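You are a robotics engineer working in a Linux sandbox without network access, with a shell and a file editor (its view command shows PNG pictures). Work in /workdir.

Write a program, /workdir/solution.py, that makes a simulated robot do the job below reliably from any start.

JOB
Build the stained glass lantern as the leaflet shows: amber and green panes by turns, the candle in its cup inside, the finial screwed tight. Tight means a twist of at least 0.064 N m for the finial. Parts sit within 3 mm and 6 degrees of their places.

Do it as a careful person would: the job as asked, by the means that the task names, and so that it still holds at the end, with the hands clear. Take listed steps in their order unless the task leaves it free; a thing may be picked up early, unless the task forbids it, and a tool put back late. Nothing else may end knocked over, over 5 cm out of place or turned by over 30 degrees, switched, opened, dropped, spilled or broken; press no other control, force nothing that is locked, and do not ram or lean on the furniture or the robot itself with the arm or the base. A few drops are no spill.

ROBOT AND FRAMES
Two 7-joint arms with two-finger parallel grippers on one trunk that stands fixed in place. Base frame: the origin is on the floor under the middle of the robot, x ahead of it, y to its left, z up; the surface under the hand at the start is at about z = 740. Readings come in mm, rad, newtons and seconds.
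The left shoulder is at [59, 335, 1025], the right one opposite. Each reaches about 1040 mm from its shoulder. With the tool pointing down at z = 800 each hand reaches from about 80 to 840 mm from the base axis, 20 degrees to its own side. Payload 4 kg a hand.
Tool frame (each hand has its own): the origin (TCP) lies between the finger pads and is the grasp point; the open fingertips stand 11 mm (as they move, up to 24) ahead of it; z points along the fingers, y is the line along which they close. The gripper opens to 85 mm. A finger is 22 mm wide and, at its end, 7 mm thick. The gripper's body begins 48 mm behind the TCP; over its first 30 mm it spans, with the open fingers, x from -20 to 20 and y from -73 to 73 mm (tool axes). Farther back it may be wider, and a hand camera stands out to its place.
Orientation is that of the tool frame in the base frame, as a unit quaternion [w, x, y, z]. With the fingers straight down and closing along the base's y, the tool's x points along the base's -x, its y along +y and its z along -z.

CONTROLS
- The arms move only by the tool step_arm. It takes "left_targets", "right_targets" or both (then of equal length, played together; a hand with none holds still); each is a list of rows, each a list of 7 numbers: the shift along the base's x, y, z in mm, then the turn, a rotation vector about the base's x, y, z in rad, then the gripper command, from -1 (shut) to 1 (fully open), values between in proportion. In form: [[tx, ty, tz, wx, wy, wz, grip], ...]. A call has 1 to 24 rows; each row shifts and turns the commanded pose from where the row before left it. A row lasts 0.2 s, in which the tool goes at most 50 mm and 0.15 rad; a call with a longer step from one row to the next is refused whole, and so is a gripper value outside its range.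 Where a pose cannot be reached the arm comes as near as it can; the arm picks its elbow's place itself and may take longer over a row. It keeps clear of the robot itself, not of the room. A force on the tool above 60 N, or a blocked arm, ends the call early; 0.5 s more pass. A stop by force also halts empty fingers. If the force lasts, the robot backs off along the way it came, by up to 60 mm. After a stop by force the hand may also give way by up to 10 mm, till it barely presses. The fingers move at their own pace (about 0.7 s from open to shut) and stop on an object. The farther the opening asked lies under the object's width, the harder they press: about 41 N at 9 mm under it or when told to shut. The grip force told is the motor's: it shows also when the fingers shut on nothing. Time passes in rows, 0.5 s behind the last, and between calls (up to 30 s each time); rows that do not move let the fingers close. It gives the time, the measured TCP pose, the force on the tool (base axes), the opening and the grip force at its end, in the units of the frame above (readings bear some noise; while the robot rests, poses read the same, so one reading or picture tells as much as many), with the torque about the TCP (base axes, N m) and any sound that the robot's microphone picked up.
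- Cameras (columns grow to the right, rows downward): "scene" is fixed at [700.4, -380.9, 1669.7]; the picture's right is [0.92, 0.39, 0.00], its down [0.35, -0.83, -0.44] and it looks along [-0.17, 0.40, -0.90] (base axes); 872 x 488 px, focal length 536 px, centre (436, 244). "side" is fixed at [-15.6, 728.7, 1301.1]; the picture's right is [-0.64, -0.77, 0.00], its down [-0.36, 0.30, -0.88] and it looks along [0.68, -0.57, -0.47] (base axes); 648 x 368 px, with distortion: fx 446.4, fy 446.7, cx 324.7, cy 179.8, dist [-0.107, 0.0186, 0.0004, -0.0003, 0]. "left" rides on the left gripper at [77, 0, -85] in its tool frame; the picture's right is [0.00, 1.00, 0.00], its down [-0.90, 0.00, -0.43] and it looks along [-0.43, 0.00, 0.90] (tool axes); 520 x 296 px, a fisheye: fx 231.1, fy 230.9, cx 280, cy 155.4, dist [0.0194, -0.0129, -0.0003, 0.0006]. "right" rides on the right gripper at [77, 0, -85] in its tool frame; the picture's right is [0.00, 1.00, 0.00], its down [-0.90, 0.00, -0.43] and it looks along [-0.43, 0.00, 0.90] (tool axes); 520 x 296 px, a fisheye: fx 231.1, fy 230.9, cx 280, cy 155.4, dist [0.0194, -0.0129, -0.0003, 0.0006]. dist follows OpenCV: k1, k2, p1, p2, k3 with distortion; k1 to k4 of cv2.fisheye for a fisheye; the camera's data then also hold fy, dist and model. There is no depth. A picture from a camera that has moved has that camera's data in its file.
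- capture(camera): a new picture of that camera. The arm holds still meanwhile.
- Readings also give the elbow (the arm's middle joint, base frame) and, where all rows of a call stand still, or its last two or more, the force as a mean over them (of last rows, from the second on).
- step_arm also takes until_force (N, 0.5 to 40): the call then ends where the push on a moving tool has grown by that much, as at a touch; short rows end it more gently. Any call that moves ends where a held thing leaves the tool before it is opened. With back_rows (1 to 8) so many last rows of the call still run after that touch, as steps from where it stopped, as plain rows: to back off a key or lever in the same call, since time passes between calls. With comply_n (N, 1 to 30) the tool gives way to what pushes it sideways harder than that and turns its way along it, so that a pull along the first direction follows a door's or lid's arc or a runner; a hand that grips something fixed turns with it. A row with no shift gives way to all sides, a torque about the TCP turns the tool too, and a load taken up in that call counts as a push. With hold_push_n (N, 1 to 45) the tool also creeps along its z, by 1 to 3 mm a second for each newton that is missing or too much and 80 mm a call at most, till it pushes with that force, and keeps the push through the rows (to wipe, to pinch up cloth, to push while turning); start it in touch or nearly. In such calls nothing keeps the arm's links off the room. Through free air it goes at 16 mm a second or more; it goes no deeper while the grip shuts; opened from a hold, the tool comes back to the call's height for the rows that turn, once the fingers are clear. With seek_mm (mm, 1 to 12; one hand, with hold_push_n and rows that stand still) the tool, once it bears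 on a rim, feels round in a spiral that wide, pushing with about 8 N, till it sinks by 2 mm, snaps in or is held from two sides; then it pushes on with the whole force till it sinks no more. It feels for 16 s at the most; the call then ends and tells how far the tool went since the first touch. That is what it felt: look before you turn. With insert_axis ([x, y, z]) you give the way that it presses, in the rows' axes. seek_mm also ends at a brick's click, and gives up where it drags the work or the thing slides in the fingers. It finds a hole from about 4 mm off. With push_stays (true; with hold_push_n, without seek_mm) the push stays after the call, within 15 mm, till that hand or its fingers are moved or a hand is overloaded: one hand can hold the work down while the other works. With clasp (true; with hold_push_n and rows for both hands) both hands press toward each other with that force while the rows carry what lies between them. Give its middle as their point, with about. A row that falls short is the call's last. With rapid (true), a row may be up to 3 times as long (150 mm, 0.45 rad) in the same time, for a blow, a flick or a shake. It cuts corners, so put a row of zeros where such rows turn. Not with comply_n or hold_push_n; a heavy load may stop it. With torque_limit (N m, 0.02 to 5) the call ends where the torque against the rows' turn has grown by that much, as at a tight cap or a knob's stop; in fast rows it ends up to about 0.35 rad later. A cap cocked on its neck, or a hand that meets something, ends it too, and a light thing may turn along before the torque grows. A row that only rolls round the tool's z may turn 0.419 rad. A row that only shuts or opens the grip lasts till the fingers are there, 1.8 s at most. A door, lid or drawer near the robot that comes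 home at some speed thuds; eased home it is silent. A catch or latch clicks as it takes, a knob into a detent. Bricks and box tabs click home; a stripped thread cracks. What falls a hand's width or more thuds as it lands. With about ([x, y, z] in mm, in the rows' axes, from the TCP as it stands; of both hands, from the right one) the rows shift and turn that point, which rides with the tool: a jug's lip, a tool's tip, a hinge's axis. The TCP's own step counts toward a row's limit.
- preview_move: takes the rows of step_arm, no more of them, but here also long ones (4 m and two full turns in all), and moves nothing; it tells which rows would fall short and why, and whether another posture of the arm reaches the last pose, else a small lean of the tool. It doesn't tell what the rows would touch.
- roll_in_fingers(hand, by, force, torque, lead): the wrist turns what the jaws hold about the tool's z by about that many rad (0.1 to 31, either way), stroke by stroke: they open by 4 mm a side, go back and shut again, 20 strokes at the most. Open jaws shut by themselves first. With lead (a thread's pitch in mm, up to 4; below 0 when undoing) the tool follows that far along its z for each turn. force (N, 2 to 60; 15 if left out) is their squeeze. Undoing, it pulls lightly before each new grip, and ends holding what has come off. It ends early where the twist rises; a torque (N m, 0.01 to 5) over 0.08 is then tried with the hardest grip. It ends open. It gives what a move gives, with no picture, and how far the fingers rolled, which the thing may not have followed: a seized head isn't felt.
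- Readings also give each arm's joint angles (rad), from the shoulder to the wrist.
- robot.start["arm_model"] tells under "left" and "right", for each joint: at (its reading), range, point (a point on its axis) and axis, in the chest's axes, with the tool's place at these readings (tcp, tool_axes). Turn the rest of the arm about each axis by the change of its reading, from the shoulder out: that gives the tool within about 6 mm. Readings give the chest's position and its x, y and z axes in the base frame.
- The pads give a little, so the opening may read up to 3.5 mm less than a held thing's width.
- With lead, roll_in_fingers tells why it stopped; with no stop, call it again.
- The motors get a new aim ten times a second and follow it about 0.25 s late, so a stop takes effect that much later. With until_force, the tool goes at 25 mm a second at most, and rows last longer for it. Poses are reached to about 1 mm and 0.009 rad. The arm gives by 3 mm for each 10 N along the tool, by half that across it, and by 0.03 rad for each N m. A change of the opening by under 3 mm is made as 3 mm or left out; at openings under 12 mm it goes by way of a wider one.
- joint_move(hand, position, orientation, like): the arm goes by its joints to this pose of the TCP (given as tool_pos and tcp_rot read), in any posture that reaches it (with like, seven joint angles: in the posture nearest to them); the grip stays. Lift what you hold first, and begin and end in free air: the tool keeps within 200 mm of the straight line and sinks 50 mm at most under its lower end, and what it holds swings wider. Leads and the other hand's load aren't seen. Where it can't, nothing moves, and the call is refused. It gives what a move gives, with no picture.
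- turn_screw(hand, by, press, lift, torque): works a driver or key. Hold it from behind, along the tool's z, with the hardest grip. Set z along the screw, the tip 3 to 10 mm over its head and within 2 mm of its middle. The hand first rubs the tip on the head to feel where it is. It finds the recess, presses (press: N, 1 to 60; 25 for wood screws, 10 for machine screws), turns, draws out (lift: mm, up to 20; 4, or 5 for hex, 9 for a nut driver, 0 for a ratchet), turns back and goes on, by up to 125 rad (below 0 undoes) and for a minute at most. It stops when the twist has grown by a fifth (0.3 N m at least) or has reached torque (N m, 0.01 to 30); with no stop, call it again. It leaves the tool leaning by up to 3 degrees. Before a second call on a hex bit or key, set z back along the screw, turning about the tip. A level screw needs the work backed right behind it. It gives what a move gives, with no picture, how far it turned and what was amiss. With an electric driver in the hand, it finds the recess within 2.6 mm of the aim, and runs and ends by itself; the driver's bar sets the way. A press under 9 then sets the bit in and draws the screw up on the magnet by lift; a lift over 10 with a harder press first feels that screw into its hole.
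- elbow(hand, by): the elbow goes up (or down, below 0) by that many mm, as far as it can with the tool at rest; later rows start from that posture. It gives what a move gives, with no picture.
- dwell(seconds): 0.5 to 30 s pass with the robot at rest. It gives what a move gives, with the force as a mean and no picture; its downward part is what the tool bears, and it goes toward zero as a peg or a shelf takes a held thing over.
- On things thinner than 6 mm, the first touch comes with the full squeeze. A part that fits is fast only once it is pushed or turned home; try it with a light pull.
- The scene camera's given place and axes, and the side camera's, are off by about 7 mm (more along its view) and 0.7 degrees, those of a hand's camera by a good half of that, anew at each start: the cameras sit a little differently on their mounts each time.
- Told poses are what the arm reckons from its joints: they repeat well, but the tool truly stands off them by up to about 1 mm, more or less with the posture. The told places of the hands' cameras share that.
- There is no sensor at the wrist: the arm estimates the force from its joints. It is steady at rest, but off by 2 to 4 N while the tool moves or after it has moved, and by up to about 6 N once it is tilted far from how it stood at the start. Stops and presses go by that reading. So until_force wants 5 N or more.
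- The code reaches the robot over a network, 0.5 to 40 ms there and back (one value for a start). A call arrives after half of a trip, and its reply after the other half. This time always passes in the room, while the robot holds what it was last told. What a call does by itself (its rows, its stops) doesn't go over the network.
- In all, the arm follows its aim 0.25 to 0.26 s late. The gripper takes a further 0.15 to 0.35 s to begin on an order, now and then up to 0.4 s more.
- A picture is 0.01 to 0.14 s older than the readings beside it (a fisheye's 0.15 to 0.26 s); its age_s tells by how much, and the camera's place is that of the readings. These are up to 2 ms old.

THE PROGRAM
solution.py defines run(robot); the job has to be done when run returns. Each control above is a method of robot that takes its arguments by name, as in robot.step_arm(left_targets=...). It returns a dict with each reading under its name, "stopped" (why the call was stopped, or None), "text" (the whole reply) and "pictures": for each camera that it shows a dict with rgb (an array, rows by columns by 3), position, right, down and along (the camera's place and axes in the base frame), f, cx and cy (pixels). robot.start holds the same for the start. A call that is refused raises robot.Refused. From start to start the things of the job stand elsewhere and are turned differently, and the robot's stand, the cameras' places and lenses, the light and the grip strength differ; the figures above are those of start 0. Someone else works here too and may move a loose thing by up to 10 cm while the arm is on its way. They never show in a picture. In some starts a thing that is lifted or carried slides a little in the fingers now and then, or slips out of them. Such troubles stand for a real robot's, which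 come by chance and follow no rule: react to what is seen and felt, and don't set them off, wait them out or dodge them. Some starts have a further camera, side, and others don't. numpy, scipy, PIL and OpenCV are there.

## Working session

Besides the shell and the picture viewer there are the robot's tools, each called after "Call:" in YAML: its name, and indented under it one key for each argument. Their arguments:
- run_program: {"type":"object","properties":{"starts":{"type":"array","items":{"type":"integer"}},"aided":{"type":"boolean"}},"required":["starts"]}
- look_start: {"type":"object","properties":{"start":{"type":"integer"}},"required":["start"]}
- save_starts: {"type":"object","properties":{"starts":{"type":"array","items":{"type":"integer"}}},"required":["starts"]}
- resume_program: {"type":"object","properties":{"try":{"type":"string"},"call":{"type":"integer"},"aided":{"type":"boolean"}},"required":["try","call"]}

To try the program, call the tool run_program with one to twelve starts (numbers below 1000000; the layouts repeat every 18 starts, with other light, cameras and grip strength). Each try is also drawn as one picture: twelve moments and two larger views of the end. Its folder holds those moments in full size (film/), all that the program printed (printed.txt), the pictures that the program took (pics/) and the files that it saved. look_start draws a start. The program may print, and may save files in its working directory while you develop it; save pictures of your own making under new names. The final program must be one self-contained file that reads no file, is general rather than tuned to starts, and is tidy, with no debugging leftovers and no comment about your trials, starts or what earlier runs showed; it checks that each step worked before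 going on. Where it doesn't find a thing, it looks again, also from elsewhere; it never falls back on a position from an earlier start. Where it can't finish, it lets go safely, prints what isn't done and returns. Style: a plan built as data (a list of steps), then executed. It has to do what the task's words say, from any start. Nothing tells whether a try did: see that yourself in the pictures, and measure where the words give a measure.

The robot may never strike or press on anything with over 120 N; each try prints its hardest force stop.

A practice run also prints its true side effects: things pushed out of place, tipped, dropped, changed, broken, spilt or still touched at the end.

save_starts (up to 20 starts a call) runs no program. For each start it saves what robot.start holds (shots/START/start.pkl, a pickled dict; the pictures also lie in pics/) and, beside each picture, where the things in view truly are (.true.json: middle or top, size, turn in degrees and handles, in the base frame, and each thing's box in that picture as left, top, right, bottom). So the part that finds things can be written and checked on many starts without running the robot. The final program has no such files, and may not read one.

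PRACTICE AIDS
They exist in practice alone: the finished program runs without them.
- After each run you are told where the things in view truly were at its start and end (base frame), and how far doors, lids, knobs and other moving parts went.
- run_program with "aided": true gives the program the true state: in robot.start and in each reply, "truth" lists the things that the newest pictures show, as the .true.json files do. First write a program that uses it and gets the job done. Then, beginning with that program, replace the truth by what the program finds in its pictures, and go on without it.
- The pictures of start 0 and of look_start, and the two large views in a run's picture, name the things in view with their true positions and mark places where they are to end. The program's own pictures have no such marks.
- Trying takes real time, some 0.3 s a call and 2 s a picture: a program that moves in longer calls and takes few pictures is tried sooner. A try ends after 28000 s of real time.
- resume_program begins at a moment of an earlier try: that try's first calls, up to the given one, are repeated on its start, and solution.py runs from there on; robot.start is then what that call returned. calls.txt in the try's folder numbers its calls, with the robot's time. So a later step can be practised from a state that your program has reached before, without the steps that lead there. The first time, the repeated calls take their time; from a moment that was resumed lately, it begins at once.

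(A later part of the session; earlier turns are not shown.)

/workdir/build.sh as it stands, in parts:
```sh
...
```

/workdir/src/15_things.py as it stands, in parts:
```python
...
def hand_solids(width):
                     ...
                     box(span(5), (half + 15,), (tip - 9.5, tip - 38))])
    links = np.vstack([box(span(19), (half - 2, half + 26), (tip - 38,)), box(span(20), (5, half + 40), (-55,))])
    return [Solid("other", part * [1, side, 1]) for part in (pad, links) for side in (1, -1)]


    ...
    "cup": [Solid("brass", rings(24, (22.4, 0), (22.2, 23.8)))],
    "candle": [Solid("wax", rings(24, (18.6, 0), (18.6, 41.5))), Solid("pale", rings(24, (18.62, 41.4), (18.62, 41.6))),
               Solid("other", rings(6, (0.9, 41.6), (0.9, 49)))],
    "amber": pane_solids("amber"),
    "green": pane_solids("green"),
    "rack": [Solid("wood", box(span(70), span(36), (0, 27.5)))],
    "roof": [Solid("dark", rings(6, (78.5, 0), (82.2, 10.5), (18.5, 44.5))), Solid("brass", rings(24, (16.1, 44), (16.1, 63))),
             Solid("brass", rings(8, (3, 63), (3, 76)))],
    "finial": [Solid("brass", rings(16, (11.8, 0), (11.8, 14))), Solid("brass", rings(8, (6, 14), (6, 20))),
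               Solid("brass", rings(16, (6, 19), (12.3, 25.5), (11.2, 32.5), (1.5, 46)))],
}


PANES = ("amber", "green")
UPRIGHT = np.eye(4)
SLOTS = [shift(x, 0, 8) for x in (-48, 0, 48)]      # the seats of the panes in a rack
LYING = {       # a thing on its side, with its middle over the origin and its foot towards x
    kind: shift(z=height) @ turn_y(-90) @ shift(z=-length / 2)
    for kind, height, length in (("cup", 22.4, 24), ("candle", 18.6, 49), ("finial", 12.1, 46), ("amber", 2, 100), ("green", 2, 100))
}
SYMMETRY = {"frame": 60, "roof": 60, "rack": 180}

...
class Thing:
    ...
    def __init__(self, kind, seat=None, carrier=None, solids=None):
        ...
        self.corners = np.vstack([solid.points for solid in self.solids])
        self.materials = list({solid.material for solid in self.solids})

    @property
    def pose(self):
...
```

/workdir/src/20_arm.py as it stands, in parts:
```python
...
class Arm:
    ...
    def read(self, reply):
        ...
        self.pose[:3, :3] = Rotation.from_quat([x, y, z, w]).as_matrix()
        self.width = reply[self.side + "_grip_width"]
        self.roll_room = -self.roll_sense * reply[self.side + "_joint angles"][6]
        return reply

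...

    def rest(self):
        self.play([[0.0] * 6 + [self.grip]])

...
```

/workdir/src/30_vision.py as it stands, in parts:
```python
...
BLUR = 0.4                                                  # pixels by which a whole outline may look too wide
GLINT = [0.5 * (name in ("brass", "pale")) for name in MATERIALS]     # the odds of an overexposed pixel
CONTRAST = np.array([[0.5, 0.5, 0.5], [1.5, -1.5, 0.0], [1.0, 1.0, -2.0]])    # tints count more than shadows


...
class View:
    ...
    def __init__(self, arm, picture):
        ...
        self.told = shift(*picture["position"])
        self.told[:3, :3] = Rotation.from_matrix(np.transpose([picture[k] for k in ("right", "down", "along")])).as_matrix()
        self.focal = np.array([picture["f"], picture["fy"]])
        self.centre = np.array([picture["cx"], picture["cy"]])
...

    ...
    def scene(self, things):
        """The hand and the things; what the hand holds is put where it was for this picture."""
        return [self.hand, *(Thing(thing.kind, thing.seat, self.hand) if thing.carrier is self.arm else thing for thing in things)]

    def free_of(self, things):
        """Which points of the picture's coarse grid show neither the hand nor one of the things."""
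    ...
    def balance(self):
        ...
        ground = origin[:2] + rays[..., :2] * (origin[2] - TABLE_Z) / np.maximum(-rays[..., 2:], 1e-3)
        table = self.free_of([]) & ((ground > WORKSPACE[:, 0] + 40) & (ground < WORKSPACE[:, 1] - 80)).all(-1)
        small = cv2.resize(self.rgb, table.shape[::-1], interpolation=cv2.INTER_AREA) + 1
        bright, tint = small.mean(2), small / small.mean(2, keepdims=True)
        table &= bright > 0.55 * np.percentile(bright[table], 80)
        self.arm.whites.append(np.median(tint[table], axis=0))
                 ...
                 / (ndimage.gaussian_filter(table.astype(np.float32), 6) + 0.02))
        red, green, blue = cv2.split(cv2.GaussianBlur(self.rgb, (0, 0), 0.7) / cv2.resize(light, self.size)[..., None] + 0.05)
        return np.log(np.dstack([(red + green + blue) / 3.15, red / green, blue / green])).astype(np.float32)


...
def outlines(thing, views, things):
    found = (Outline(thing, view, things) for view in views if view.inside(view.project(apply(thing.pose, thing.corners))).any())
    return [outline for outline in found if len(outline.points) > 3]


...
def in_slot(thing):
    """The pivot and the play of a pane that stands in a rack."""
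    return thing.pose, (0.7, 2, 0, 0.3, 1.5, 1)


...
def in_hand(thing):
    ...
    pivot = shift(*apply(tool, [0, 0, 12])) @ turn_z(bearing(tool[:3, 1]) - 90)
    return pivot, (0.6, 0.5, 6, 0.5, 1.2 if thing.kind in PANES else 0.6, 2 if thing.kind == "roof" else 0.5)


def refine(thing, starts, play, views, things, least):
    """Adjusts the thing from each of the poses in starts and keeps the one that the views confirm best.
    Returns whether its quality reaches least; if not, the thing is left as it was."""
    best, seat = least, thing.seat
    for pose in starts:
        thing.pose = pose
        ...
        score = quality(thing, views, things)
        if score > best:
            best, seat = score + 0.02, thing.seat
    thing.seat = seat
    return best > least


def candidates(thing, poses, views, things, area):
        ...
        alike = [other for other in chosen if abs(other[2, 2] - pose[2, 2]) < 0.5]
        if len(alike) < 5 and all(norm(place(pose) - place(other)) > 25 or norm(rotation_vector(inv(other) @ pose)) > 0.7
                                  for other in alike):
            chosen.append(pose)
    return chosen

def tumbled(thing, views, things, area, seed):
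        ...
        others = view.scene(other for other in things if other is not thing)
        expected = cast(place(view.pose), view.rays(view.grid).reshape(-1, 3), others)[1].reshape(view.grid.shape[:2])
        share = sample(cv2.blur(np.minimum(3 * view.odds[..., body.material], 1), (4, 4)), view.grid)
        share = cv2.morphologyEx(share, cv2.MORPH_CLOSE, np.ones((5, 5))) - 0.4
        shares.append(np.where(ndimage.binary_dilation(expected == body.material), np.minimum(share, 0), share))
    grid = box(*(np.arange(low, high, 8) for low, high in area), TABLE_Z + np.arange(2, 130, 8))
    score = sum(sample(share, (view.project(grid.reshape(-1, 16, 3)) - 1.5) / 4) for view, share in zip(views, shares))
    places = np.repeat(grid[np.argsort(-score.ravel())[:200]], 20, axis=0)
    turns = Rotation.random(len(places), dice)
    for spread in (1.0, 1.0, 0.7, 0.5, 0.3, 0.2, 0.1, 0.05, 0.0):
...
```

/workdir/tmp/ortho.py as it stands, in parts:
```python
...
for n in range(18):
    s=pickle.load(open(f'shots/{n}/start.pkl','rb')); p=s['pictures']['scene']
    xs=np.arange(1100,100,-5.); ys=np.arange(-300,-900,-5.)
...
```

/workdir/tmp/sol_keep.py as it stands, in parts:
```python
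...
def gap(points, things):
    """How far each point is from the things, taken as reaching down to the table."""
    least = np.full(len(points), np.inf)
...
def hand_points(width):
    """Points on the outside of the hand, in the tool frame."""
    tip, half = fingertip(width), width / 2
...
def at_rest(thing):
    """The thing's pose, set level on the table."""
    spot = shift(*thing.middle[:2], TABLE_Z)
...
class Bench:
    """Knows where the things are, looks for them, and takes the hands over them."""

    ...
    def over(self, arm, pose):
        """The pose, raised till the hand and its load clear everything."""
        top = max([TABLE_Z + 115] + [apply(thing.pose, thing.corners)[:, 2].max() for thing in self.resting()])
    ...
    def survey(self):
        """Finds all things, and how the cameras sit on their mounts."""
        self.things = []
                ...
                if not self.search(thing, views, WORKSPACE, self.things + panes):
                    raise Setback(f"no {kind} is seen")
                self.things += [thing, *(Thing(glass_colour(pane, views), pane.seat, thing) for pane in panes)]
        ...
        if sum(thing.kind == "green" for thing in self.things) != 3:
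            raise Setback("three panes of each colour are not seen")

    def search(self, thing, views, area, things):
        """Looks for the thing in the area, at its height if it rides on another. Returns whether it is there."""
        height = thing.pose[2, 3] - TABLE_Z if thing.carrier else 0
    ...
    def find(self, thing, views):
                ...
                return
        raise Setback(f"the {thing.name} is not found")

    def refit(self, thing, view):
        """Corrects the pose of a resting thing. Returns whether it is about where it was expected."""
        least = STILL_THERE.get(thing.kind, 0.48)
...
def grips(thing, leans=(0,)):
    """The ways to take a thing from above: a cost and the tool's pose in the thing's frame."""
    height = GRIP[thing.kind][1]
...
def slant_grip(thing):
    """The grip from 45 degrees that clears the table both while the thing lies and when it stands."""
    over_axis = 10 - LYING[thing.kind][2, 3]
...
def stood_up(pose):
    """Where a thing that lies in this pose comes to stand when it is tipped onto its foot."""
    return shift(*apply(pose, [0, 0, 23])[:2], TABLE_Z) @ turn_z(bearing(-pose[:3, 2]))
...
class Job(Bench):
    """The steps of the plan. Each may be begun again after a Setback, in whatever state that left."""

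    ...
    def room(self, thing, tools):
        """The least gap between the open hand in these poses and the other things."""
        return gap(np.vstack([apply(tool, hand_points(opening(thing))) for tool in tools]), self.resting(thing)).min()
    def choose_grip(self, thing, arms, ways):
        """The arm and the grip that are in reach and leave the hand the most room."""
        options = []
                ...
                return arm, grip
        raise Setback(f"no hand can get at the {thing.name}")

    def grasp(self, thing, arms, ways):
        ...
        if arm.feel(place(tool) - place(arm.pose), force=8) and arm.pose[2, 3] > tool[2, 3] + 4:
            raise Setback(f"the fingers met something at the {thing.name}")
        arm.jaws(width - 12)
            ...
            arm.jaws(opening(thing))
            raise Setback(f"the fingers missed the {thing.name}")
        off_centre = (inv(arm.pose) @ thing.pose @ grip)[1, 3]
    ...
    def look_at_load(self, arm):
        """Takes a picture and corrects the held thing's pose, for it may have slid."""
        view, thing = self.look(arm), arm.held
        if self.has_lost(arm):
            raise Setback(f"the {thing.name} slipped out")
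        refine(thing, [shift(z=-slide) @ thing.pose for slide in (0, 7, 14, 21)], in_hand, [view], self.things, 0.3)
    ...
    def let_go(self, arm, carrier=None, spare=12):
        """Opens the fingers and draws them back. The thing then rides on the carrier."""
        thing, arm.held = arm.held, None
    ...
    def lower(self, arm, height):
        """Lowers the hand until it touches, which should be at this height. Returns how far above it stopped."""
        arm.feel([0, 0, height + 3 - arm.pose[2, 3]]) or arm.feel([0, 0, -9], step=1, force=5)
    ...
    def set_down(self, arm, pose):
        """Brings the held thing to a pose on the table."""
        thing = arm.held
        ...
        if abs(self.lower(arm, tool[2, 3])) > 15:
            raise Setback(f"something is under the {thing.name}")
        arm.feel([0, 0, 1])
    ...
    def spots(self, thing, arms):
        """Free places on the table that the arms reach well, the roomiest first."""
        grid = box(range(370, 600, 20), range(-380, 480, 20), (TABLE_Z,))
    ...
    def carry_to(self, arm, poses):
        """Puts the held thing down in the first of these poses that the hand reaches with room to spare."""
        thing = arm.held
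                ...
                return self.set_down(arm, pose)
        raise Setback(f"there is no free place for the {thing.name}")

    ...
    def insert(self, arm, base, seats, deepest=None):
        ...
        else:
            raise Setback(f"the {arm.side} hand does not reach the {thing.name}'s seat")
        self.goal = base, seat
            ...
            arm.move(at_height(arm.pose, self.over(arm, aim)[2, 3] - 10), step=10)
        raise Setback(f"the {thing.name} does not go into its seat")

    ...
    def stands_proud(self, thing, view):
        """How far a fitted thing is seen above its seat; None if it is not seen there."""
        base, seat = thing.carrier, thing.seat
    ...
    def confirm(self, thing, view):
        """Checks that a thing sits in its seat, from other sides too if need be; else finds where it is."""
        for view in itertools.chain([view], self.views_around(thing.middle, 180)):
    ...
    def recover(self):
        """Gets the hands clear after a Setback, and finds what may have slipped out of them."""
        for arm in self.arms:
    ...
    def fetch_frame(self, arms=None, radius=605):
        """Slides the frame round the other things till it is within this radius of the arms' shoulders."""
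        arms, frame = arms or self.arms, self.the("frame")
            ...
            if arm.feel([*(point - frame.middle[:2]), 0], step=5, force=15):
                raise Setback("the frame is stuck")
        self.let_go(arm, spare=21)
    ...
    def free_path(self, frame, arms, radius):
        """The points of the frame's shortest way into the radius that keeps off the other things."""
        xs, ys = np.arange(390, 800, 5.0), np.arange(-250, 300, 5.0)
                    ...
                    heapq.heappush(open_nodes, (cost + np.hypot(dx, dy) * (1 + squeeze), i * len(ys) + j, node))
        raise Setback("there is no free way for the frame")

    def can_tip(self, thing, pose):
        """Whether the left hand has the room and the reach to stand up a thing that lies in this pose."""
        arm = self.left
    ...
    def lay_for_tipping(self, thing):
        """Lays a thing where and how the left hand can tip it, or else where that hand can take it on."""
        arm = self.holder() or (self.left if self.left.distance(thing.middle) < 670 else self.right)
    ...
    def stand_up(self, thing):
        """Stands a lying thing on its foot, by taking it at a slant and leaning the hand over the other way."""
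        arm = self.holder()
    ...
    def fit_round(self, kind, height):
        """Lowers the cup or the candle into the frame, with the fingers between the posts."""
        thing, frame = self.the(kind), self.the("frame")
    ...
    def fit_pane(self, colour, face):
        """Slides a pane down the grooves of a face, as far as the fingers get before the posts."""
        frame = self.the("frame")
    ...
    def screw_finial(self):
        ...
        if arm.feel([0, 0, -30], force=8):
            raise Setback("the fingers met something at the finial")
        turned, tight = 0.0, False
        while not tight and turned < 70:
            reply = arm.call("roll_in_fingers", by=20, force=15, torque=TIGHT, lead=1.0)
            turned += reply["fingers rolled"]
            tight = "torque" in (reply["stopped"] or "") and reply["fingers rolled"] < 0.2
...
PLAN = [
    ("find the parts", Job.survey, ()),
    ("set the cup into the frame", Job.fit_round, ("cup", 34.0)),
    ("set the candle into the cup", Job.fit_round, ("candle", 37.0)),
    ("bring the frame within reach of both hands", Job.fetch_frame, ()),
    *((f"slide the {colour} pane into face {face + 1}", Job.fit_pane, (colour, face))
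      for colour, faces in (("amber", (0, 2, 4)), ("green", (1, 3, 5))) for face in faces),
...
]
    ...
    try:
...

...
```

```bash
cd /workdir; cp -r src tmp/src_020; python - <<'E'
import re
def sub(path, old, new, n=1):
    s=open(path).read(); assert s.count(old)==n, (path, old, s.count(old)); open(path,'w').write(s.replace(old,new))
p='src/15_things.py'
sub(p,'''    links = np.vstack([box(span(19), (half - 2, half + 26), (tip - 38,)), box(span(20), (5, half + 40), (-55,))])
''','''    links = np.vstack([box(span(19), (half - 2, half + 26), (tip - 38,)),
                       box(span(20), (5, half + 40), (-55,))])
''')
sub(p,'''    "candle": [Solid("wax", rings(24, (18.6, 0), (18.6, 41.5))), Solid("pale", rings(24, (18.62, 41.4), (18.62, 41.6))),
''','''    "candle": [Solid("wax", rings(24, (18.6, 0), (18.6, 41.5))),
               Solid("pale", rings(24, (18.62, 41.4), (18.62, 41.6))),
''')
sub(p,'''    "roof": [Solid("dark", rings(6, (78.5, 0), (82.2, 10.5), (18.5, 44.5))), Solid("brass", rings(24, (16.1, 44), (16.1, 63))),
''','''    "roof": [Solid("dark", rings(6, (78.5, 0), (82.2, 10.5), (18.5, 44.5))),
             Solid("brass", rings(24, (16.1, 44), (16.1, 63))),
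''')
sub(p,'''    "finial": [Solid("brass", rings(16, (11.8, 0), (11.8, 14))), Solid("brass", rings(8, (6, 14), (6, 20))),
''','''    "finial": [Solid("brass", rings(16, (11.8, 0), (11.8, 14))),
               Solid("brass", rings(8, (6, 14), (6, 20))),
''')
sub(p,'''}


PANES = ("amber", "green")
UPRIGHT = np.eye(4)
''','''}
PANES = ("amber", "green")
UPRIGHT = np.eye(4)
END_OVER_END = shift(z=100) @ turn_x(180)           # turns a pane into itself
''')
sub(p,'''    for kind, height, length in (("cup", 22.4, 24), ("candle", 18.6, 49), ("finial", 12.1, 46), ("amber", 2, 100), ("green", 2, 100))
''','''    for kind, height, length in (("cup", 22.4, 24), ("candle", 18.6, 49), ("finial", 12.1, 46),
                                 ("amber", 2, 100), ("green", 2, 100))
''')
sub(p,'''        self.materials = list({solid.material for solid in self.solids})
''','''        self.materials = list({solid.material for solid in self.solids})
        self.doubt = 0.0        # by how much better than usual a picture must confirm it
''')
p='src/20_arm.py'
sub(p,'''        self.width = reply[self.side + "_grip_width"]
''','''        self.width = reply[self.side + "_grip_width"]
        self.elbow = reply[self.side + "_elbow"] - self.shoulder
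''')
sub(p,'''    def rest(self):
''','''    def tuck_elbow(self):
        """Raises the elbow if it has strayed outwards, where there may be a wall."""
        wrist = self.wrist(self.pose)
        normal = np.cross(wrist, self.elbow)
        if self.sign * normal[2] / norm(normal) > 0.28 * norm(wrist[:2]) / norm(wrist):
            self.call("elbow", by=200)

    def rest(self):
''')
p='src/30_vision.py'
sub(p,'''GLINT = [0.5 * (name in ("brass", "pale")) for name in MATERIALS]     # the odds of an overexposed pixel
CONTRAST = np.array([[0.5, 0.5, 0.5], [1.5, -1.5, 0.0], [1.0, 1.0, -2.0]])    # tints count more than shadows
''','''GLINT = [0.5 * (name in ("brass", "pale")) for name in MATERIALS]               # the odds of an overexposed pixel
CONTRAST = np.array([[0.5, 0.5, 0.5], [1.5, -1.5, 0.0], [1.0, 1.0, -2.0]])      # tints count more than shadows
''')
sub(p,'''        self.told[:3, :3] = Rotation.from_matrix(np.transpose([picture[k] for k in ("right", "down", "along")])).as_matrix()
''','''        axes = np.transpose([picture["right"], picture["down"], picture["along"]])
        self.told[:3, :3] = Rotation.from_matrix(axes).as_matrix()
''')
sub(p,'''        return [self.hand, *(Thing(thing.kind, thing.seat, self.hand) if thing.carrier is self.arm else thing for thing in things)]
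''','''        return [self.hand, *(Thing(thing.kind, thing.seat, self.hand) if thing.carrier is self.arm else thing
                             for thing in things)]
''')
sub(p,'''        table = self.free_of([]) & ((ground > WORKSPACE[:, 0] + 40) & (ground < WORKSPACE[:, 1] - 80)).all(-1)
''','''        table = self.free_of([]) & ((ground > WORKSPACE[:, 0] + 40) & (ground < WORKSPACE[:, 1] - 80)).all(-1)
        if table.sum() < 50:
            raise Setback(f"the {self.arm.side} camera does not see the table")
''')
sub(p,'''        red, green, blue = cv2.split(cv2.GaussianBlur(self.rgb, (0, 0), 0.7) / cv2.resize(light, self.size)[..., None] + 0.05)
''','''        smooth = cv2.GaussianBlur(self.rgb, (0, 0), 0.7)
        red, green, blue = cv2.split(smooth / cv2.resize(light, self.size)[..., None] + 0.05)
''')
sub(p,'''    found = (Outline(thing, view, things) for view in views if view.inside(view.project(apply(thing.pose, thing.corners))).any())
''','''    corners = apply(thing.pose, thing.corners)
    found = (Outline(thing, view, things) for view in views if view.inside(view.project(corners)).any())
''')
sub(p,'''    """The pivot and the play of a pane that stands in a rack."""''','''    """The pivot and the play of a pane that stands in a rack or is held out by the other hand."""''')
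sub(p,'''    return pivot, (0.6, 0.5, 6, 0.5, 1.2 if thing.kind in PANES else 0.6, 2 if thing.kind == "roof" else 0.5)
''','''    return pivot, (0.6, 0.5, 6, 0.5, 1.2 if thing.kind in PANES else 0.6, 2 if thing.kind == "roof" else 0.5)
''')
sub(p,'''    Returns whether its quality reaches least; if not, the thing is left as it was."""
    best, seat = least, thing.seat
''','''    Returns its quality if that reaches least; else 0, and the thing is left as it was."""
    best, seat = 0.0, thing.seat
''')
sub(p,'''        if score > best:
            best, seat = score + 0.02, thing.seat
    thing.seat = seat
    return best > least
''','''        if score > max(least, best + 0.02):
            best, seat = score, thing.seat
    thing.seat = seat
    return best
''')
sub(p,'''        if len(alike) < 5 and all(norm(place(pose) - place(other)) > 25 or norm(rotation_vector(inv(other) @ pose)) > 0.7
                                  for other in alike):
''','''        changes = [inv(other) @ pose for other in alike]
        if len(alike) < 5 and all(norm(place(c)) > 25 or norm(rotation_vector(c)) > 0.7 for c in changes):
''')
sub(p,'''        expected = cast(place(view.pose), view.rays(view.grid).reshape(-1, 3), others)[1].reshape(view.grid.shape[:2])
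''','''        expected = cast(place(view.pose), view.rays(view.grid).reshape(-1, 3), others)[1]
''')
sub(p,'''        shares.append(np.where(ndimage.binary_dilation(expected == body.material), np.minimum(share, 0), share))
''','''        taken = ndimage.binary_dilation(expected.reshape(share.shape) == body.material)
        shares.append(np.where(taken, np.minimum(share, 0), share))
''')
sub(p,'''    score = sum(sample(share, (view.project(grid.reshape(-1, 16, 3)) - 1.5) / 4) for view, share in zip(views, shares))
''','''    score = sum(sample(share, (view.project(grid.reshape(-1, 16, 3)) - 1.5) / 4)
                for view, share in zip(views, shares))
''')
E
cat > src/40_bench.py <<'E'


# ---------------------------------------------------------------------------------------- bench

CLEARANCE = 25.0        # between the highest thing and whatever travels over it
WALL_SIDE = -430.0      # the y beyond which a hand may meet a wall
PARKED = {"left": pointing_down(330, 480, TABLE_Z + 270, 90), "right": pointing_down(330, -335, TABLE_Z + 270, -90)}
SURVEY = [      # from where the whole table is seen: hand, x, y, height and yaw
    ("right", 560, -100, 300, -60), ("right", 560, -330, 300, -150),
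    ("right", 420, -330, 220, -250), ("right", 520, -200, 200, -90),
    ("left", 560, 120, 300, 20), ("left", 580, 450, 300, 140),
    ("left", 420, 400, 220, 260), ("left", 520, 250, 200, 90),
]
# The least quality of a thing: one that was searched for, one that is where it was expected, one in its seat.
FOUND = {"candle": 0.68, "amber": 0.68, "green": 0.68}      # else 0.55
STILL_THERE = {"candle": 0.6, "cup": 0.42, "amber": 0.44}   # else 0.48
SEATED = {"candle": 0.62, "amber": 0.4, "finial": 0.3}      # else 0.48


def gap(points, things):
    """How far each point is from the things, taken as reaching down to the table."""
    least = np.full(len(points), np.inf)
    for solid in (apply(thing.pose, solid.points) for thing in things for solid in thing.solids):
        corners = cv2.convexHull(solid[:, :2].astype(np.float32))[:, 0]
        sides = np.roll(corners, -1, axis=0) - corners
        offsets = points[:, None, :2] - corners
        along = np.clip((offsets * sides).sum(2) / (sides ** 2).sum(1), 0, 1)
        level = norm(offsets - along[..., None] * sides, axis=2).min(1)
        inside = (sides[:, 0] * offsets[..., 1] > sides[:, 1] * offsets[..., 0]).all(1)
        least = np.minimum(least, np.maximum(np.where(inside, -level, level), points[:, 2] - solid[:, 2].max()))
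    return least


def hand_points(width):
    """Points on the outside of the hand, in the tool frame."""
    tip, half = fingertip(width), width / 2
    fingers = [box((-11, 0, 11), span(y), (z,)) for y, z in
               ((half, tip), (half + 7, tip), (half + 13, tip - 12), (half + 20, tip - 38))]
    body = box(span(20), np.linspace(-half - 31, half + 31, 7), (-48,))
    camera = box((-60, 60, 80, 100), (-22, 0, 22), (-65, -105))
    wrist = rings(8, *((48, z) for z in range(-100, -311, -35)))
    return np.vstack([*fingers, body, camera, wrist])


def at_rest(thing):
    """The thing's pose, set level on the table."""
    spot = shift(*thing.middle[:2], TABLE_Z)
    if thing.upright:
        return spot @ turn_z(bearing(thing.pose[:3, 0]))
    return spot @ turn_z(bearing(-thing.pose[:3, 2])) @ LYING[thing.kind]


def glass_colour(pane, views):
    spots = apply(pane.pose, box((0,), span(17), (70, 80, 90)))[None]
    votes = sum(sample(view.odds, view.project(spots))[0].sum(0) for view in views)
    return max(PANES, key=lambda colour: votes[MATERIALS.index(colour)])


def search(thing, views, area, things):
    """Looks for the thing in the area, at its height if it rides on another. Returns whether it is there."""
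    height = thing.pose[2, 3] - TABLE_Z if thing.carrier else 0
    starts = candidates(thing, [shift(z=height) @ pose for pose in rests(thing.kind)], views, things, area)
    least = FOUND.get(thing.kind, 0.55)
    if thing.kind in PANES:
        return len(views) > 3 and search_pane(thing, starts, views, area, things, least)
    if not refine(thing, starts, on_table, views, things, least):
        return thing.kind == "roof" and len(views) > 3 and refine(thing, starts, anyhow, views, things, 0.7)
    panes = [pane for pane in things if pane.carrier is thing and pane.kind in PANES]
    if panes:
        scores = []
        for _ in range(360 // SYMMETRY[thing.kind]):
            thing.pose = thing.pose @ turn_z(SYMMETRY[thing.kind])
            scores.append((sum(quality(pane, views, things) for pane in panes), len(scores), thing.pose))
        thing.pose = max(scores)[2]
    return True


def search_pane(pane, starts, views, area, things, least):
    """Looks for a pane that lies flat or leans on something. Its top and its x side are taken to be the upper ones."""
    flat = refine(pane, starts, on_table, views, things, least)
    starts = [pane.pose, *(tumbled(pane, views, things, area, seed) for seed in range(3))]
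    tilted = refine(pane, starts, anyhow, views, things, max(flat, least) + 0.04)
    alike = [pane.pose @ end @ face for end in (UPRIGHT, END_OVER_END) for face in (UPRIGHT, turn_z(180))]
    pane.pose = max(alike, key=lambda pose: pose[2, 2] + pose[2, 0])
    return flat or tilted


class Bench:
    """Knows where the things are, looks for them, and takes the hands over them."""

    def __init__(self, robot):
        self.robot = robot
        self.left, self.right = self.arms = Arm(robot, "left"), Arm(robot, "right")
        self.things = []
        self.setbacks = 0       # in the present step

    def all(self, *kinds):
        return [thing for thing in self.things if thing.kind in kinds]

    def the(self, kind):
        return self.all(kind)[0]

    def besides(self, carrier):
        """All things but this one and those that ride on it; carrier may be an arm too."""
        return [thing for thing in self.things if thing is not carrier and not thing.rides_on(carrier)]

    def by_distance(self, point):
        return sorted(self.arms, key=lambda arm: arm.distance(point))

    def over(self, arm, pose):
        """The pose, raised till the hand and its load clear everything."""
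        top = max([TABLE_Z + 115] + [apply(thing.pose, thing.corners)[:, 2].max() for thing in self.besides(arm)])
        load = [apply(arm.held.seat, arm.held.corners)] if arm.held else []
        hang = -(np.vstack([hand_points(12), *load]) @ pose[2, :3]).min()
        return arm.within_reach(at_height(pose, max(top + hang + CLEARANCE, pose[2, 3])))

    def rise(self, arm):
        goal = self.over(arm, arm.pose)
        if goal[2, 3] > arm.pose[2, 3] + 3:
            arm.move(goal)

    def park(self, arm):
        if norm((place(arm.pose) - place(PARKED[arm.side]))[:2]) > 40:
            self.rise(arm)
            arm.tuck_elbow()
            arm.move(self.over(arm, PARKED[arm.side]))
            arm.tuck_elbow()

    def make_way(self, arm):
        """Gets an arm ready to travel. The other one is parked, unless it holds something out level."""
        other = self.left if arm is self.right else self.right
        if not other.held or other.pose[2, 2] < -0.5:
            self.park(other)
        arm.tuck_elbow()

    def travel(self, arm, pose):
        self.make_way(arm)
        self.rise(arm)
        arm.move(self.over(arm, pose))

    def look(self, arm):
        arm.rest()
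        return View(arm, self.robot.capture(camera=arm.side)["pictures"][arm.side])

    def look_from(self, side, x, y, height, yaw):
        arm = getattr(self, side)
        self.travel(arm, pointing_down(x, y, TABLE_Z + height, yaw))
        return self.look(arm)

    def views_of(self, point, height):
        """Four pictures of a place: the first by a hand that is near by, if there is one, the others from around."""
        arm = min(self.arms, key=lambda arm: norm(place(arm.pose) - point))
        near_by = norm((place(arm.pose) - point)[:2]) < 220 and arm.pose[2, 2] < -0.5
        if near_by:
            self.rise(arm)
            yield self.look(arm)
        arm = self.by_distance(point)[0]
        outward, distance = bearing(point - arm.shoulder), np.clip(arm.distance(point) - 40, 380, 600)
        x, y, _ = arm.shoulder + apply(turn_z(outward), [distance, 0, 0])
        for yaw in (90, -90, 180, 135)[:4 - near_by]:
            yaw += outward + 20 * (self.setbacks % 3 - 1)
            yield self.look_from(arm.side, x, max(y, WALL_SIDE + 100), height, yaw)

    def survey(self):
        """Finds all things, and how the cameras sit on their mounts."""
        self.things = []
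        aside = 25 * (-1) ** self.setbacks * (self.setbacks > 0)
        views = [self.look_from(side, x - 15 * self.setbacks, y, height, yaw + aside)
                 for side, x, y, height, yaw in SURVEY]
        hands = {view.hand: (UPRIGHT, (0,) * 6) for view in views}
        adjust(hands, views, [], (10, 6, 3, 1.5), (4, 4, 8, 0.3, 0.3, 0.3))
        for kinds in (("frame", "roof", "rack", "rack"), ("cup", "finial", "candle")):
            for kind in kinds:
                thing = Thing(kind, UPRIGHT)
                panes = [Thing("amber", slot, thing) for slot in SLOTS if kind == "rack"]
                if not search(thing, views, WORKSPACE, self.things + panes):
                    raise Setback(f"no {kind} is seen")
                self.things += [thing, *(Thing(glass_colour(pane, views), pane.seat, thing) for pane in panes)]
            loose = {thing: on_table(thing) for thing in self.things if thing.carrier is None}
            adjust(loose, views, self.things, (4, 2, 1.5), (2, 2, 3, 0.4, 0.4, 0.4))
        if len(self.all("green")) != 3:
            raise Setback("three panes of each colour are not seen")

    def refit(self, thing, views):
        """Corrects the pose of a resting thing. Returns whether it is about where it was expected."""
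        starts, play = [thing.pose], in_slot if thing.kind in PANES and thing.carrier else on_table
        if thing.carrier in self.all("rack"):
            slot = thing.carrier.pose @ min(SLOTS, key=lambda slot: norm(place(slot) - place(thing.seat)))
            starts += [slot @ turn_y(-2), slot @ turn_y(2)]
        return refine(thing, starts, play, views, self.things, STILL_THERE.get(thing.kind, 0.48) + thing.doubt)

    def stands_proud(self, thing, views):
        """How far a fitted thing is seen above its seat; None if it is not seen there."""
        seat = thing.seat
        self.refit(thing.carrier, views)
        starts = [shift(z=height) @ thing.pose for height in (0, 8, 16)]
        seen = refine(thing, starts, in_seat, views, self.things, SEATED.get(thing.kind, 0.48))
        offset, thing.seat = place(thing.seat) - place(seat), seat
        return offset[2] if seen and norm(offset[:2]) < 4.5 else None

    def is_there(self, thing, views):
        if thing.carrier in self.all("frame", "roof"):
            return self.stands_proud(thing, views) is not None
        return self.refit(thing, views)

    def find(self, thing, homes=()):
        """Searches for a thing near its last place and then everywhere; what it rides on has moved with it.
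        homes are the likely seats of a thing that has got away, each with its carrier."""
        centre, carrier, seat = thing.middle, thing.carrier, thing.seat
        near = np.clip(centre[:2, None] + [-160, 160], WORKSPACE[:, :1], WORKSPACE[:, 1:])
        others, views = self.besides(carrier) if carrier else self.things, []
        for view in itertools.chain(self.views_of(centre, 260), (self.look_from(*stop) for stop in SURVEY)):
            views.append(view)
            for thing.carrier, thing.seat in homes:
                if self.is_there(thing, views[:4]):
                    return
            thing.carrier, thing.seat = carrier, seat
            if search(thing, views, near if len(views) <= 4 else WORKSPACE, others):
                if carrier:
                    carrier.pose, thing.seat = thing.pose @ inv(seat), seat
                return
        thing.carrier, thing.seat = homes[-1] if homes else (carrier, seat)
        raise Setback(f"the {thing.name} is not found")

    def track_down(self, thing, homes):
        """Finds a thing that has got away, in one of its homes or on the table."""
        thing.carrier, thing.seat = None, shift(*thing.middle[:2], TABLE_Z)
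        self.find(thing, homes)

    def locate(self, thing, view):
        """Corrects the pose of a resting thing. If it is not seen there, finds it and raises a Setback."""
        racked = thing.carrier in self.all("rack")
        if racked:
            self.locate(thing.carrier, view)
        if self.refit(thing, [view]):
            return
        expected = thing.middle
        if racked:
            self.track_down(thing, [(thing.carrier, thing.seat)])
        elif thing.carrier not in self.arms:
            self.find(thing)
        if norm(thing.middle - expected) < 8:
            thing.doubt = max(thing.doubt - 0.1, -0.2)
        raise Setback(f"the {thing.name} was not seen where it was expected")
E
cat > src/50_job.py <<'E'


# ------------------------------------------------------------------------------------------ job

GRIP = {        # the width that the fingers hold, and the height of the TCP over the upright thing's foot
    "cup": (44.0, 30.0), "candle": (37.5, 45.5), "amber": (56.0, 102.0), "green": (56.0, 102.0),
    "roof": (32.0, 68.0), "finial": (24.5, 29.0), "frame": (14.5, 114.0),
}
APPROACH = 45.0         # from this far above a grip the hand feels its way
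HANDOVER = pointing_down(450, 0, TABLE_Z + 250, -90)        # where the left hand leans level to hand on a pane
POST_HEIGHT = 115.0
SCREWED_HOME = 64.0     # the height of the finial's foot on the roof
THREAD = 6.0            # by how much it is higher before it is turned
PITCH = 1.0
TIGHT = 0.15            # N m


def opening(thing):
    return GRIP[thing.kind][0] + (16 if thing.kind in PANES else 21)


def grips(thing, leans=(0,)):
    """The ways to take a thing from above: a cost and the tool's pose in the thing's frame."""
    width, height = GRIP[thing.kind]
    if thing.kind == "frame":
        ways = [(0, turn_z(30 + face) @ pointing_down(53.8, side, height, yaw))
                for face in range(0, 360, 60) for side in span(30) for yaw in span(90)]
    elif thing.upright:
        ways = [(0, pointing_down(0, 0, height, yaw)) for yaw in range(0, 360, 180 if thing.kind in PANES else 15)]
    elif thing.kind in PANES:
        ways = [(cost + abs(along - 50) / 5, turn_y(90) @ pointing_down(-along, 0, fingertip(width) - depth, yaw))
                for along in (50, 30, 70) for cost, depth in ((0, 6.5), (2, 2.5), (8, 0)) for yaw in (0, 180)]
    else:
        ways = [(0, turn_y(90) @ pointing_down(-0.43 * thing.corners[:, 2].max(), 0, 15, yaw)) for yaw in (0, 180)]
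    return [(cost + abs(lean) / 2, pose @ shift(z=12) @ turn_y(lean) @ shift(z=-12))
            for cost, pose in ways for lean in leans]


def slant_grip(thing):
    """The grip from 45 degrees that clears the table both while the thing lies and when it stands."""
    over_axis = 10 - LYING[thing.kind][2, 3]
    tips = turn_y(90) @ pointing_down(-9.5, 0, over_axis, 180) @ turn_y(45)
    return tips @ shift(z=-fingertip(GRIP[thing.kind][0]))


def stood_up(pose):
    """Where a thing that lies in this pose comes to stand when it is tipped onto its foot."""
    return shift(*apply(pose, [0, 0, 23])[:2], TABLE_Z) @ turn_z(bearing(-pose[:3, 2]))


def crosswise(pane):
    """Whether a pane lies across the fingers that hold it or would come down on it."""
    return pane.seat[2, 2] > -0.8 if isinstance(pane.carrier, Arm) else not pane.upright


def pane_seat(face):
    return turn_z(30 + 60 * face) @ shift(56, 0, 14)


class Hands(Bench):
    """Takes things, carries them, and puts them down or into their seats."""

    def __init__(self, robot):
        super().__init__(robot)
        self.origin = self.goal = None      # the carrier and the seat that the held thing left, and is bound for

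    def holder(self):
        return next((arm for arm in self.arms if arm.held), None)

    def room(self, thing, tools):
        """The least gap between the open hand in these poses and the other things."""
        points = np.vstack([apply(tool, hand_points(opening(thing))) for tool in tools])
        return gap(points, [other for other in self.things if other is not thing]).min()

    def choose_grip(self, thing, arms, ways):
        """The arm and the grip that are in reach and leave the hand the most room."""
        options = []
        for (rank, arm), (cost, grip) in itertools.product(enumerate(arms), ways):
            tool = thing.pose @ grip
            halfway = shift(*(place(self.over(arm, tool)) - place(tool)) * [0.4, 0.4, 0.5]) @ tool
            room = self.room(thing, [tool, halfway])
            _, rightmost, lowest = apply(tool, hand_points(GRIP[thing.kind][0])).min(0)
            cost += 6 * rank - min(room, 20) + 3 * tool[0, 0] + arm.strain(tool) + max(WALL_SIDE - rightmost, 0) / 4
            if room > 1 and lowest > TABLE_Z - 1.5:
                options.append((cost, len(options), arm, grip))
        for _, _, arm, grip in sorted(options):
            tool = thing.pose @ grip
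            self.make_way(arm)
            if arm.can_pass([self.over(arm, tool), shift(z=APPROACH) @ tool, tool]):
                return arm, grip
        raise Setback(f"no hand can get at the {thing.name}")

    def grasp(self, thing, arms, ways):
        """Shuts a hand on the thing, which is looked at afresh on the way. Returns that arm."""
        arm, grip = self.choose_grip(thing, arms, ways)
        width = GRIP[thing.kind][0]
        self.travel(arm, thing.pose @ grip)
        arm.jaws(opening(thing))
        self.locate(thing, self.look(arm))
        if (thing.pose @ grip)[2, 3] + APPROACH < arm.pose[2, 3] - 20:
            arm.move(shift(z=APPROACH) @ thing.pose @ grip, step=20)
            self.locate(thing, self.look(arm))
        tool = thing.pose @ grip
        arm.settle(shift(z=APPROACH) @ tool)
        if arm.feel(place(tool) - place(arm.pose), force=8) and arm.pose[2, 3] > tool[2, 3] + 4:
            raise Setback(f"the fingers met something at the {thing.name}")
        arm.jaws(width - 12)
        if abs(arm.width - width) > 3.5:
            arm.jaws(opening(thing))
            thing.doubt += 0.1
            raise Setback(f"the fingers missed the {thing.name}")
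        off_centre = (inv(arm.pose) @ thing.pose @ grip)[1, 3]
        thing.pose = shift(*-off_centre * arm.pose[:3, 1]) @ thing.pose
        self.refit(thing, [self.look(arm)])
        self.origin, self.goal = (thing.carrier, thing.seat), None
        thing.hand_over(arm)
        arm.held = thing
        return arm

    def take(self, thing, arms, leans=(0,)):
        arm = self.grasp(thing, arms, grips(thing, leans))
        arm.move(shift(z=32) @ arm.pose, step=10)
        self.rise(arm)
        return arm

    def has_lost(self, arm):
        return arm.width < GRIP[arm.held.kind][0] - 6

    def look_at_load(self, arm):
        """Takes a picture and corrects the held thing's pose, for it may have slid."""
        view, thing = self.look(arm), arm.held
        if self.has_lost(arm):
            raise Setback(f"the {thing.name} slipped out")
        refine(thing, [shift(z=-slide) @ thing.pose for slide in (0, 7, 14, 21)], in_hand, [view], self.things, 0.3)
        return view

    def let_go(self, arm, carrier=None, spare=12):
        """Opens the fingers and draws them back. The thing then rides on the carrier."""
        thing, arm.held = arm.held, None
        thing.hand_over(carrier)
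        if carrier is None:
            thing.pose = at_rest(thing)
        arm.jaws(GRIP[thing.kind][0] + spare)
        arm.move(arm.pose @ shift(z=-30), step=12)

    def lower(self, arm, height):
        """Lowers the hand until it touches, which should be at this height. Returns how far above it stopped."""
        if not arm.feel([0, 0, height + 3 - arm.pose[2, 3]]):
            arm.feel([0, 0, -9], step=1, force=5)
        return arm.pose[2, 3] - height

    def set_down(self, arm, pose):
        """Brings the held thing to a pose on the table."""
        thing = arm.held
        self.goal = None, pose
        self.look_at_load(arm)
        tool = pose @ inv(thing.seat)
        arm.move(shift(z=min(30, arm.pose[2, 3] - tool[2, 3])) @ tool, step=20)
        if abs(self.lower(arm, tool[2, 3])) > 15:
            raise Setback(f"something is under the {thing.name}")
        arm.feel([0, 0, 1])
        self.let_go(arm, spare=20)

    def spots(self, thing, arms):
        """Free places on the table that the arms reach well, the roomiest first."""
        grid = box(range(370, 600, 20), range(-300, 480, 20), (TABLE_Z,))
        reached = np.all([(arm.distance(grid) > 380) & (arm.distance(grid) < 650) for arm in arms], axis=0)
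        room = gap(grid, self.besides(thing)) - norm(thing.corners[:, :2], axis=1).max()
        order = np.argsort(norm(grid - thing.middle, axis=1) / 50 - np.minimum(room, 90))
        return [grid[k] for k in order if reached[k] and room[k] > 25]

    def carry_to(self, arm, poses):
        """Puts the held thing down in the first of these poses that the hand reaches with room to spare."""
        thing = arm.held
        self.make_way(arm)
        for pose in poses:
            tool = pose @ inv(thing.seat)
            if self.room(thing, [tool]) > 8 and arm.can_pass([self.over(arm, tool), tool]):
                self.travel(arm, tool)
                return self.set_down(arm, pose)
        raise Setback(f"there is no free place for the {thing.name}")

    def put_aside(self, arm, arms):
        """Stands a hanging pane in the nearest rack, and puts anything else on the table where the arms reach it."""
        thing = arm.held
        if thing.kind in PANES and not crosswise(thing):
            rack = min(self.all("rack"), key=lambda rack: arm.distance(rack.middle))
            taken = [place(pane.seat) for pane in self.all(*PANES) if pane.carrier is rack]
            free = [slot for slot in SLOTS if all(norm(place(slot) - other) > 20 for other in taken)]
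            return self.insert(arm, rack, [(0, slot @ turn_z(flip)) for slot in free for flip in (0, 180)])
        rest = UPRIGHT if thing.upright and thing.kind not in PANES else LYING[thing.kind]
        spots = self.spots(thing, arms)[:12]
        self.carry_to(arm, (shift(*spot) @ turn_z(yaw) @ rest for spot in spots for yaw in range(0, 360, 45)))

    def insert(self, arm, base, seats, deepest=0.0):
        """Lowers the held thing into one of its seats on base and lets go. seats: a cost and a pose in the
        base's frame. The TCP stops at the height deepest, from where the thing is to slide home by itself."""
        thing = arm.held

        def tool(seat):
            pose = base.pose @ seat @ inv(thing.seat)
            return at_height(pose, max(pose[2, 3], deepest))

        self.make_way(arm)
        for _, seat in sorted(seats, key=lambda entry: entry[0] + arm.strain(tool(entry[1]))):
            hover = self.over(arm, tool(seat))
            if arm.can_pass([hover, at_height(tool(seat), hover[2, 3] - 10), tool(seat)]):
                break
        else:
            raise Setback(f"the {arm.side} hand does not reach the {thing.name}'s seat")
        self.goal = base, seat
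        if thing.kind == "roof":        # it hides the frame, which is therefore looked at from the side
            towards_shoulder = np.sign(hover[:3, 1] @ (arm.shoulder - place(hover)))
            self.travel(arm, hover @ shift(y=190 * towards_shoulder))
            self.locate(base, self.look_at_load(arm))
        self.travel(arm, tool(seat))
        for miss in ((0, 0), (0, 0), (1.3, 0), (-1.3, 0), (0, 1.3), (0, -1.3)):
            view = self.look_at_load(arm)
            if thing.kind != "roof":
                self.locate(base, view)
            aim = tool(seat) @ shift(*miss)
            above = self.over(arm, aim)[2, 3] - 10
            arm.settle(at_height(aim, above))
            if aim[2, 3] < deepest + 1:
                arm.feel([0, 0, deepest - arm.pose[2, 3]])
                short = arm.pose[2, 3] - deepest
            else:
                short = self.lower(arm, aim[2, 3])
            if short < 3.5:
                arm.feel([0, 0, 1])
                self.let_go(arm, base, spare=8 if thing.kind in PANES else 12)
                thing.seat = seat
                return
            arm.move(at_height(arm.pose, above), step=10)
        raise Setback(f"the {thing.name} does not go into its seat")

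    def confirm(self, thing):
        """Checks that a thing sits in its seat, from other sides too if need be; else finds where it is."""
        for view in self.views_of(thing.middle, 180):
            proud = self.stands_proud(thing, [view])
            if proud is not None and proud < 4:
                return
            if proud is not None and thing.kind in PANES:
                self.press_home(thing, view.arm)
        self.track_down(thing, [(thing.carrier, thing.seat)])
        raise Setback(f"the {thing.name} is not seen down in its seat")

    def press_home(self, pane, arm):
        tool = pointing_down(*apply(pane.pose, [0, 0, 100 + fingertip(0)]), bearing(arm.pose[:3, 1]) - 90)
        self.travel(arm, shift(z=APPROACH) @ tool)
        arm.jaws(0)
        arm.feel([0, 0, tool[2, 3] - arm.pose[2, 3]], force=8)
        self.rise(arm)
        arm.jaws(opening(pane))

    def recover(self):
        """Gets the hands clear after a Setback, and finds what may have slipped out of them."""
        for arm in self.arms:
            arm.rest()
            thing = arm.held
            if thing and thing.kind == "frame":
                self.let_go(arm, spare=21)
            elif thing and self.has_lost(arm):
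                self.let_go(arm)
                self.track_down(thing, [home for home in (self.goal, self.origin) if home])
            self.rise(arm)

    def put_down(self):
        arm = self.holder()
        if arm:
            self.put_aside(arm, [arm])

    def clear_hands(self):
        for arm in self.arms:
            self.park(arm)


class Job(Hands):
    """The steps of the plan. Each may be begun again after a Setback, in whatever state that left."""

    def __init__(self, robot):
        super().__init__(robot)
        self.screwed = 0.0      # rad by which the finial has been turned onto its stud

    def fetch_frame(self, arms=None, radius=605):
        """Slides the frame round the other things till it is within this radius of the arms' shoulders."""
        arms, frame = arms or self.arms, self.the("frame")
        for _ in range(4):
            if max(arm.distance(frame.middle) for arm in arms) < radius + 10:
                return
            ahead = self.free_path(frame, arms, radius)[-1] - frame.middle[:2]
            ahead = np.append(ahead / norm(ahead), 0) @ frame.pose[:3, :3]
            ways = [(-place(grip) @ ahead / 15, grip) for _, grip in grips(frame)]
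            arm = self.grasp(frame, self.by_distance(frame.middle), ways)
            for point in self.free_path(frame, arms, radius):
                if arm.feel([*(point - frame.middle[:2]), 0], step=5, force=15):
                    raise Setback("the frame is stuck")
            self.let_go(arm, spare=21)
            self.rise(arm)
            if not self.refit(frame, [self.look(arm)]):
                self.find(frame)
        raise Setback("the frame does not come along")

    def free_path(self, frame, arms, radius):
        """The points of the frame's shortest way into the radius that keeps off the other things."""
        xs, ys = np.arange(390, 800, 5.0), np.arange(-250, 300, 5.0)
        grid = box(xs, ys, (TABLE_Z,))
        arrived = np.max([arm.distance(grid) for arm in arms], axis=0) < radius
        room = gap(grid, self.besides(frame)) - 83
        start = norm(grid - frame.middle, axis=1).argmin()
        open_nodes, parents = [(0.0, start, start)], {}
        while open_nodes:
            cost, node, parent = heapq.heappop(open_nodes)
            if node in parents:
                continue
            parents[node] = parent
            if arrived[node] and room[node] > 12:
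                path = [node]
                while path[-1] != start:
                    path.append(parents[path[-1]])
                return grid[path[::4][::-1], :2]
            for dx, dy in itertools.product((-1, 0, 1), repeat=2):
                i, j = node // len(ys) + dx, node % len(ys) + dy
                if 0 <= i < len(xs) and 0 <= j < len(ys) and room[i * len(ys) + j] > min(room[start] - 1, 3):
                    squeeze = max(20 - room[i * len(ys) + j], 0) / 4
                    heapq.heappush(open_nodes, (cost + np.hypot(dx, dy) * (1 + squeeze), i * len(ys) + j, node))
        raise Setback("there is no free way for the frame")

    def can_tip(self, thing, pose):
        """Whether the left hand has the room and the reach to stand up a thing that lies in this pose."""
        arm = self.left
        lying, standing = pose @ slant_grip(thing), stood_up(pose) @ slant_grip(thing)
        across = abs(wrap(bearing(pose[:3, 2]) - bearing(place(pose) - arm.shoulder), 180)) > 60
        above = shift(z=APPROACH + 10)
        return (across and pose[0, 3] < 620 and self.room(thing, [lying, standing]) > 12
                and arm.can_pass([self.over(arm, lying), above @ lying, lying, above @ lying,
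                                  above @ standing, standing, standing @ shift(z=-50)]))

    def lay_for_tipping(self, thing):
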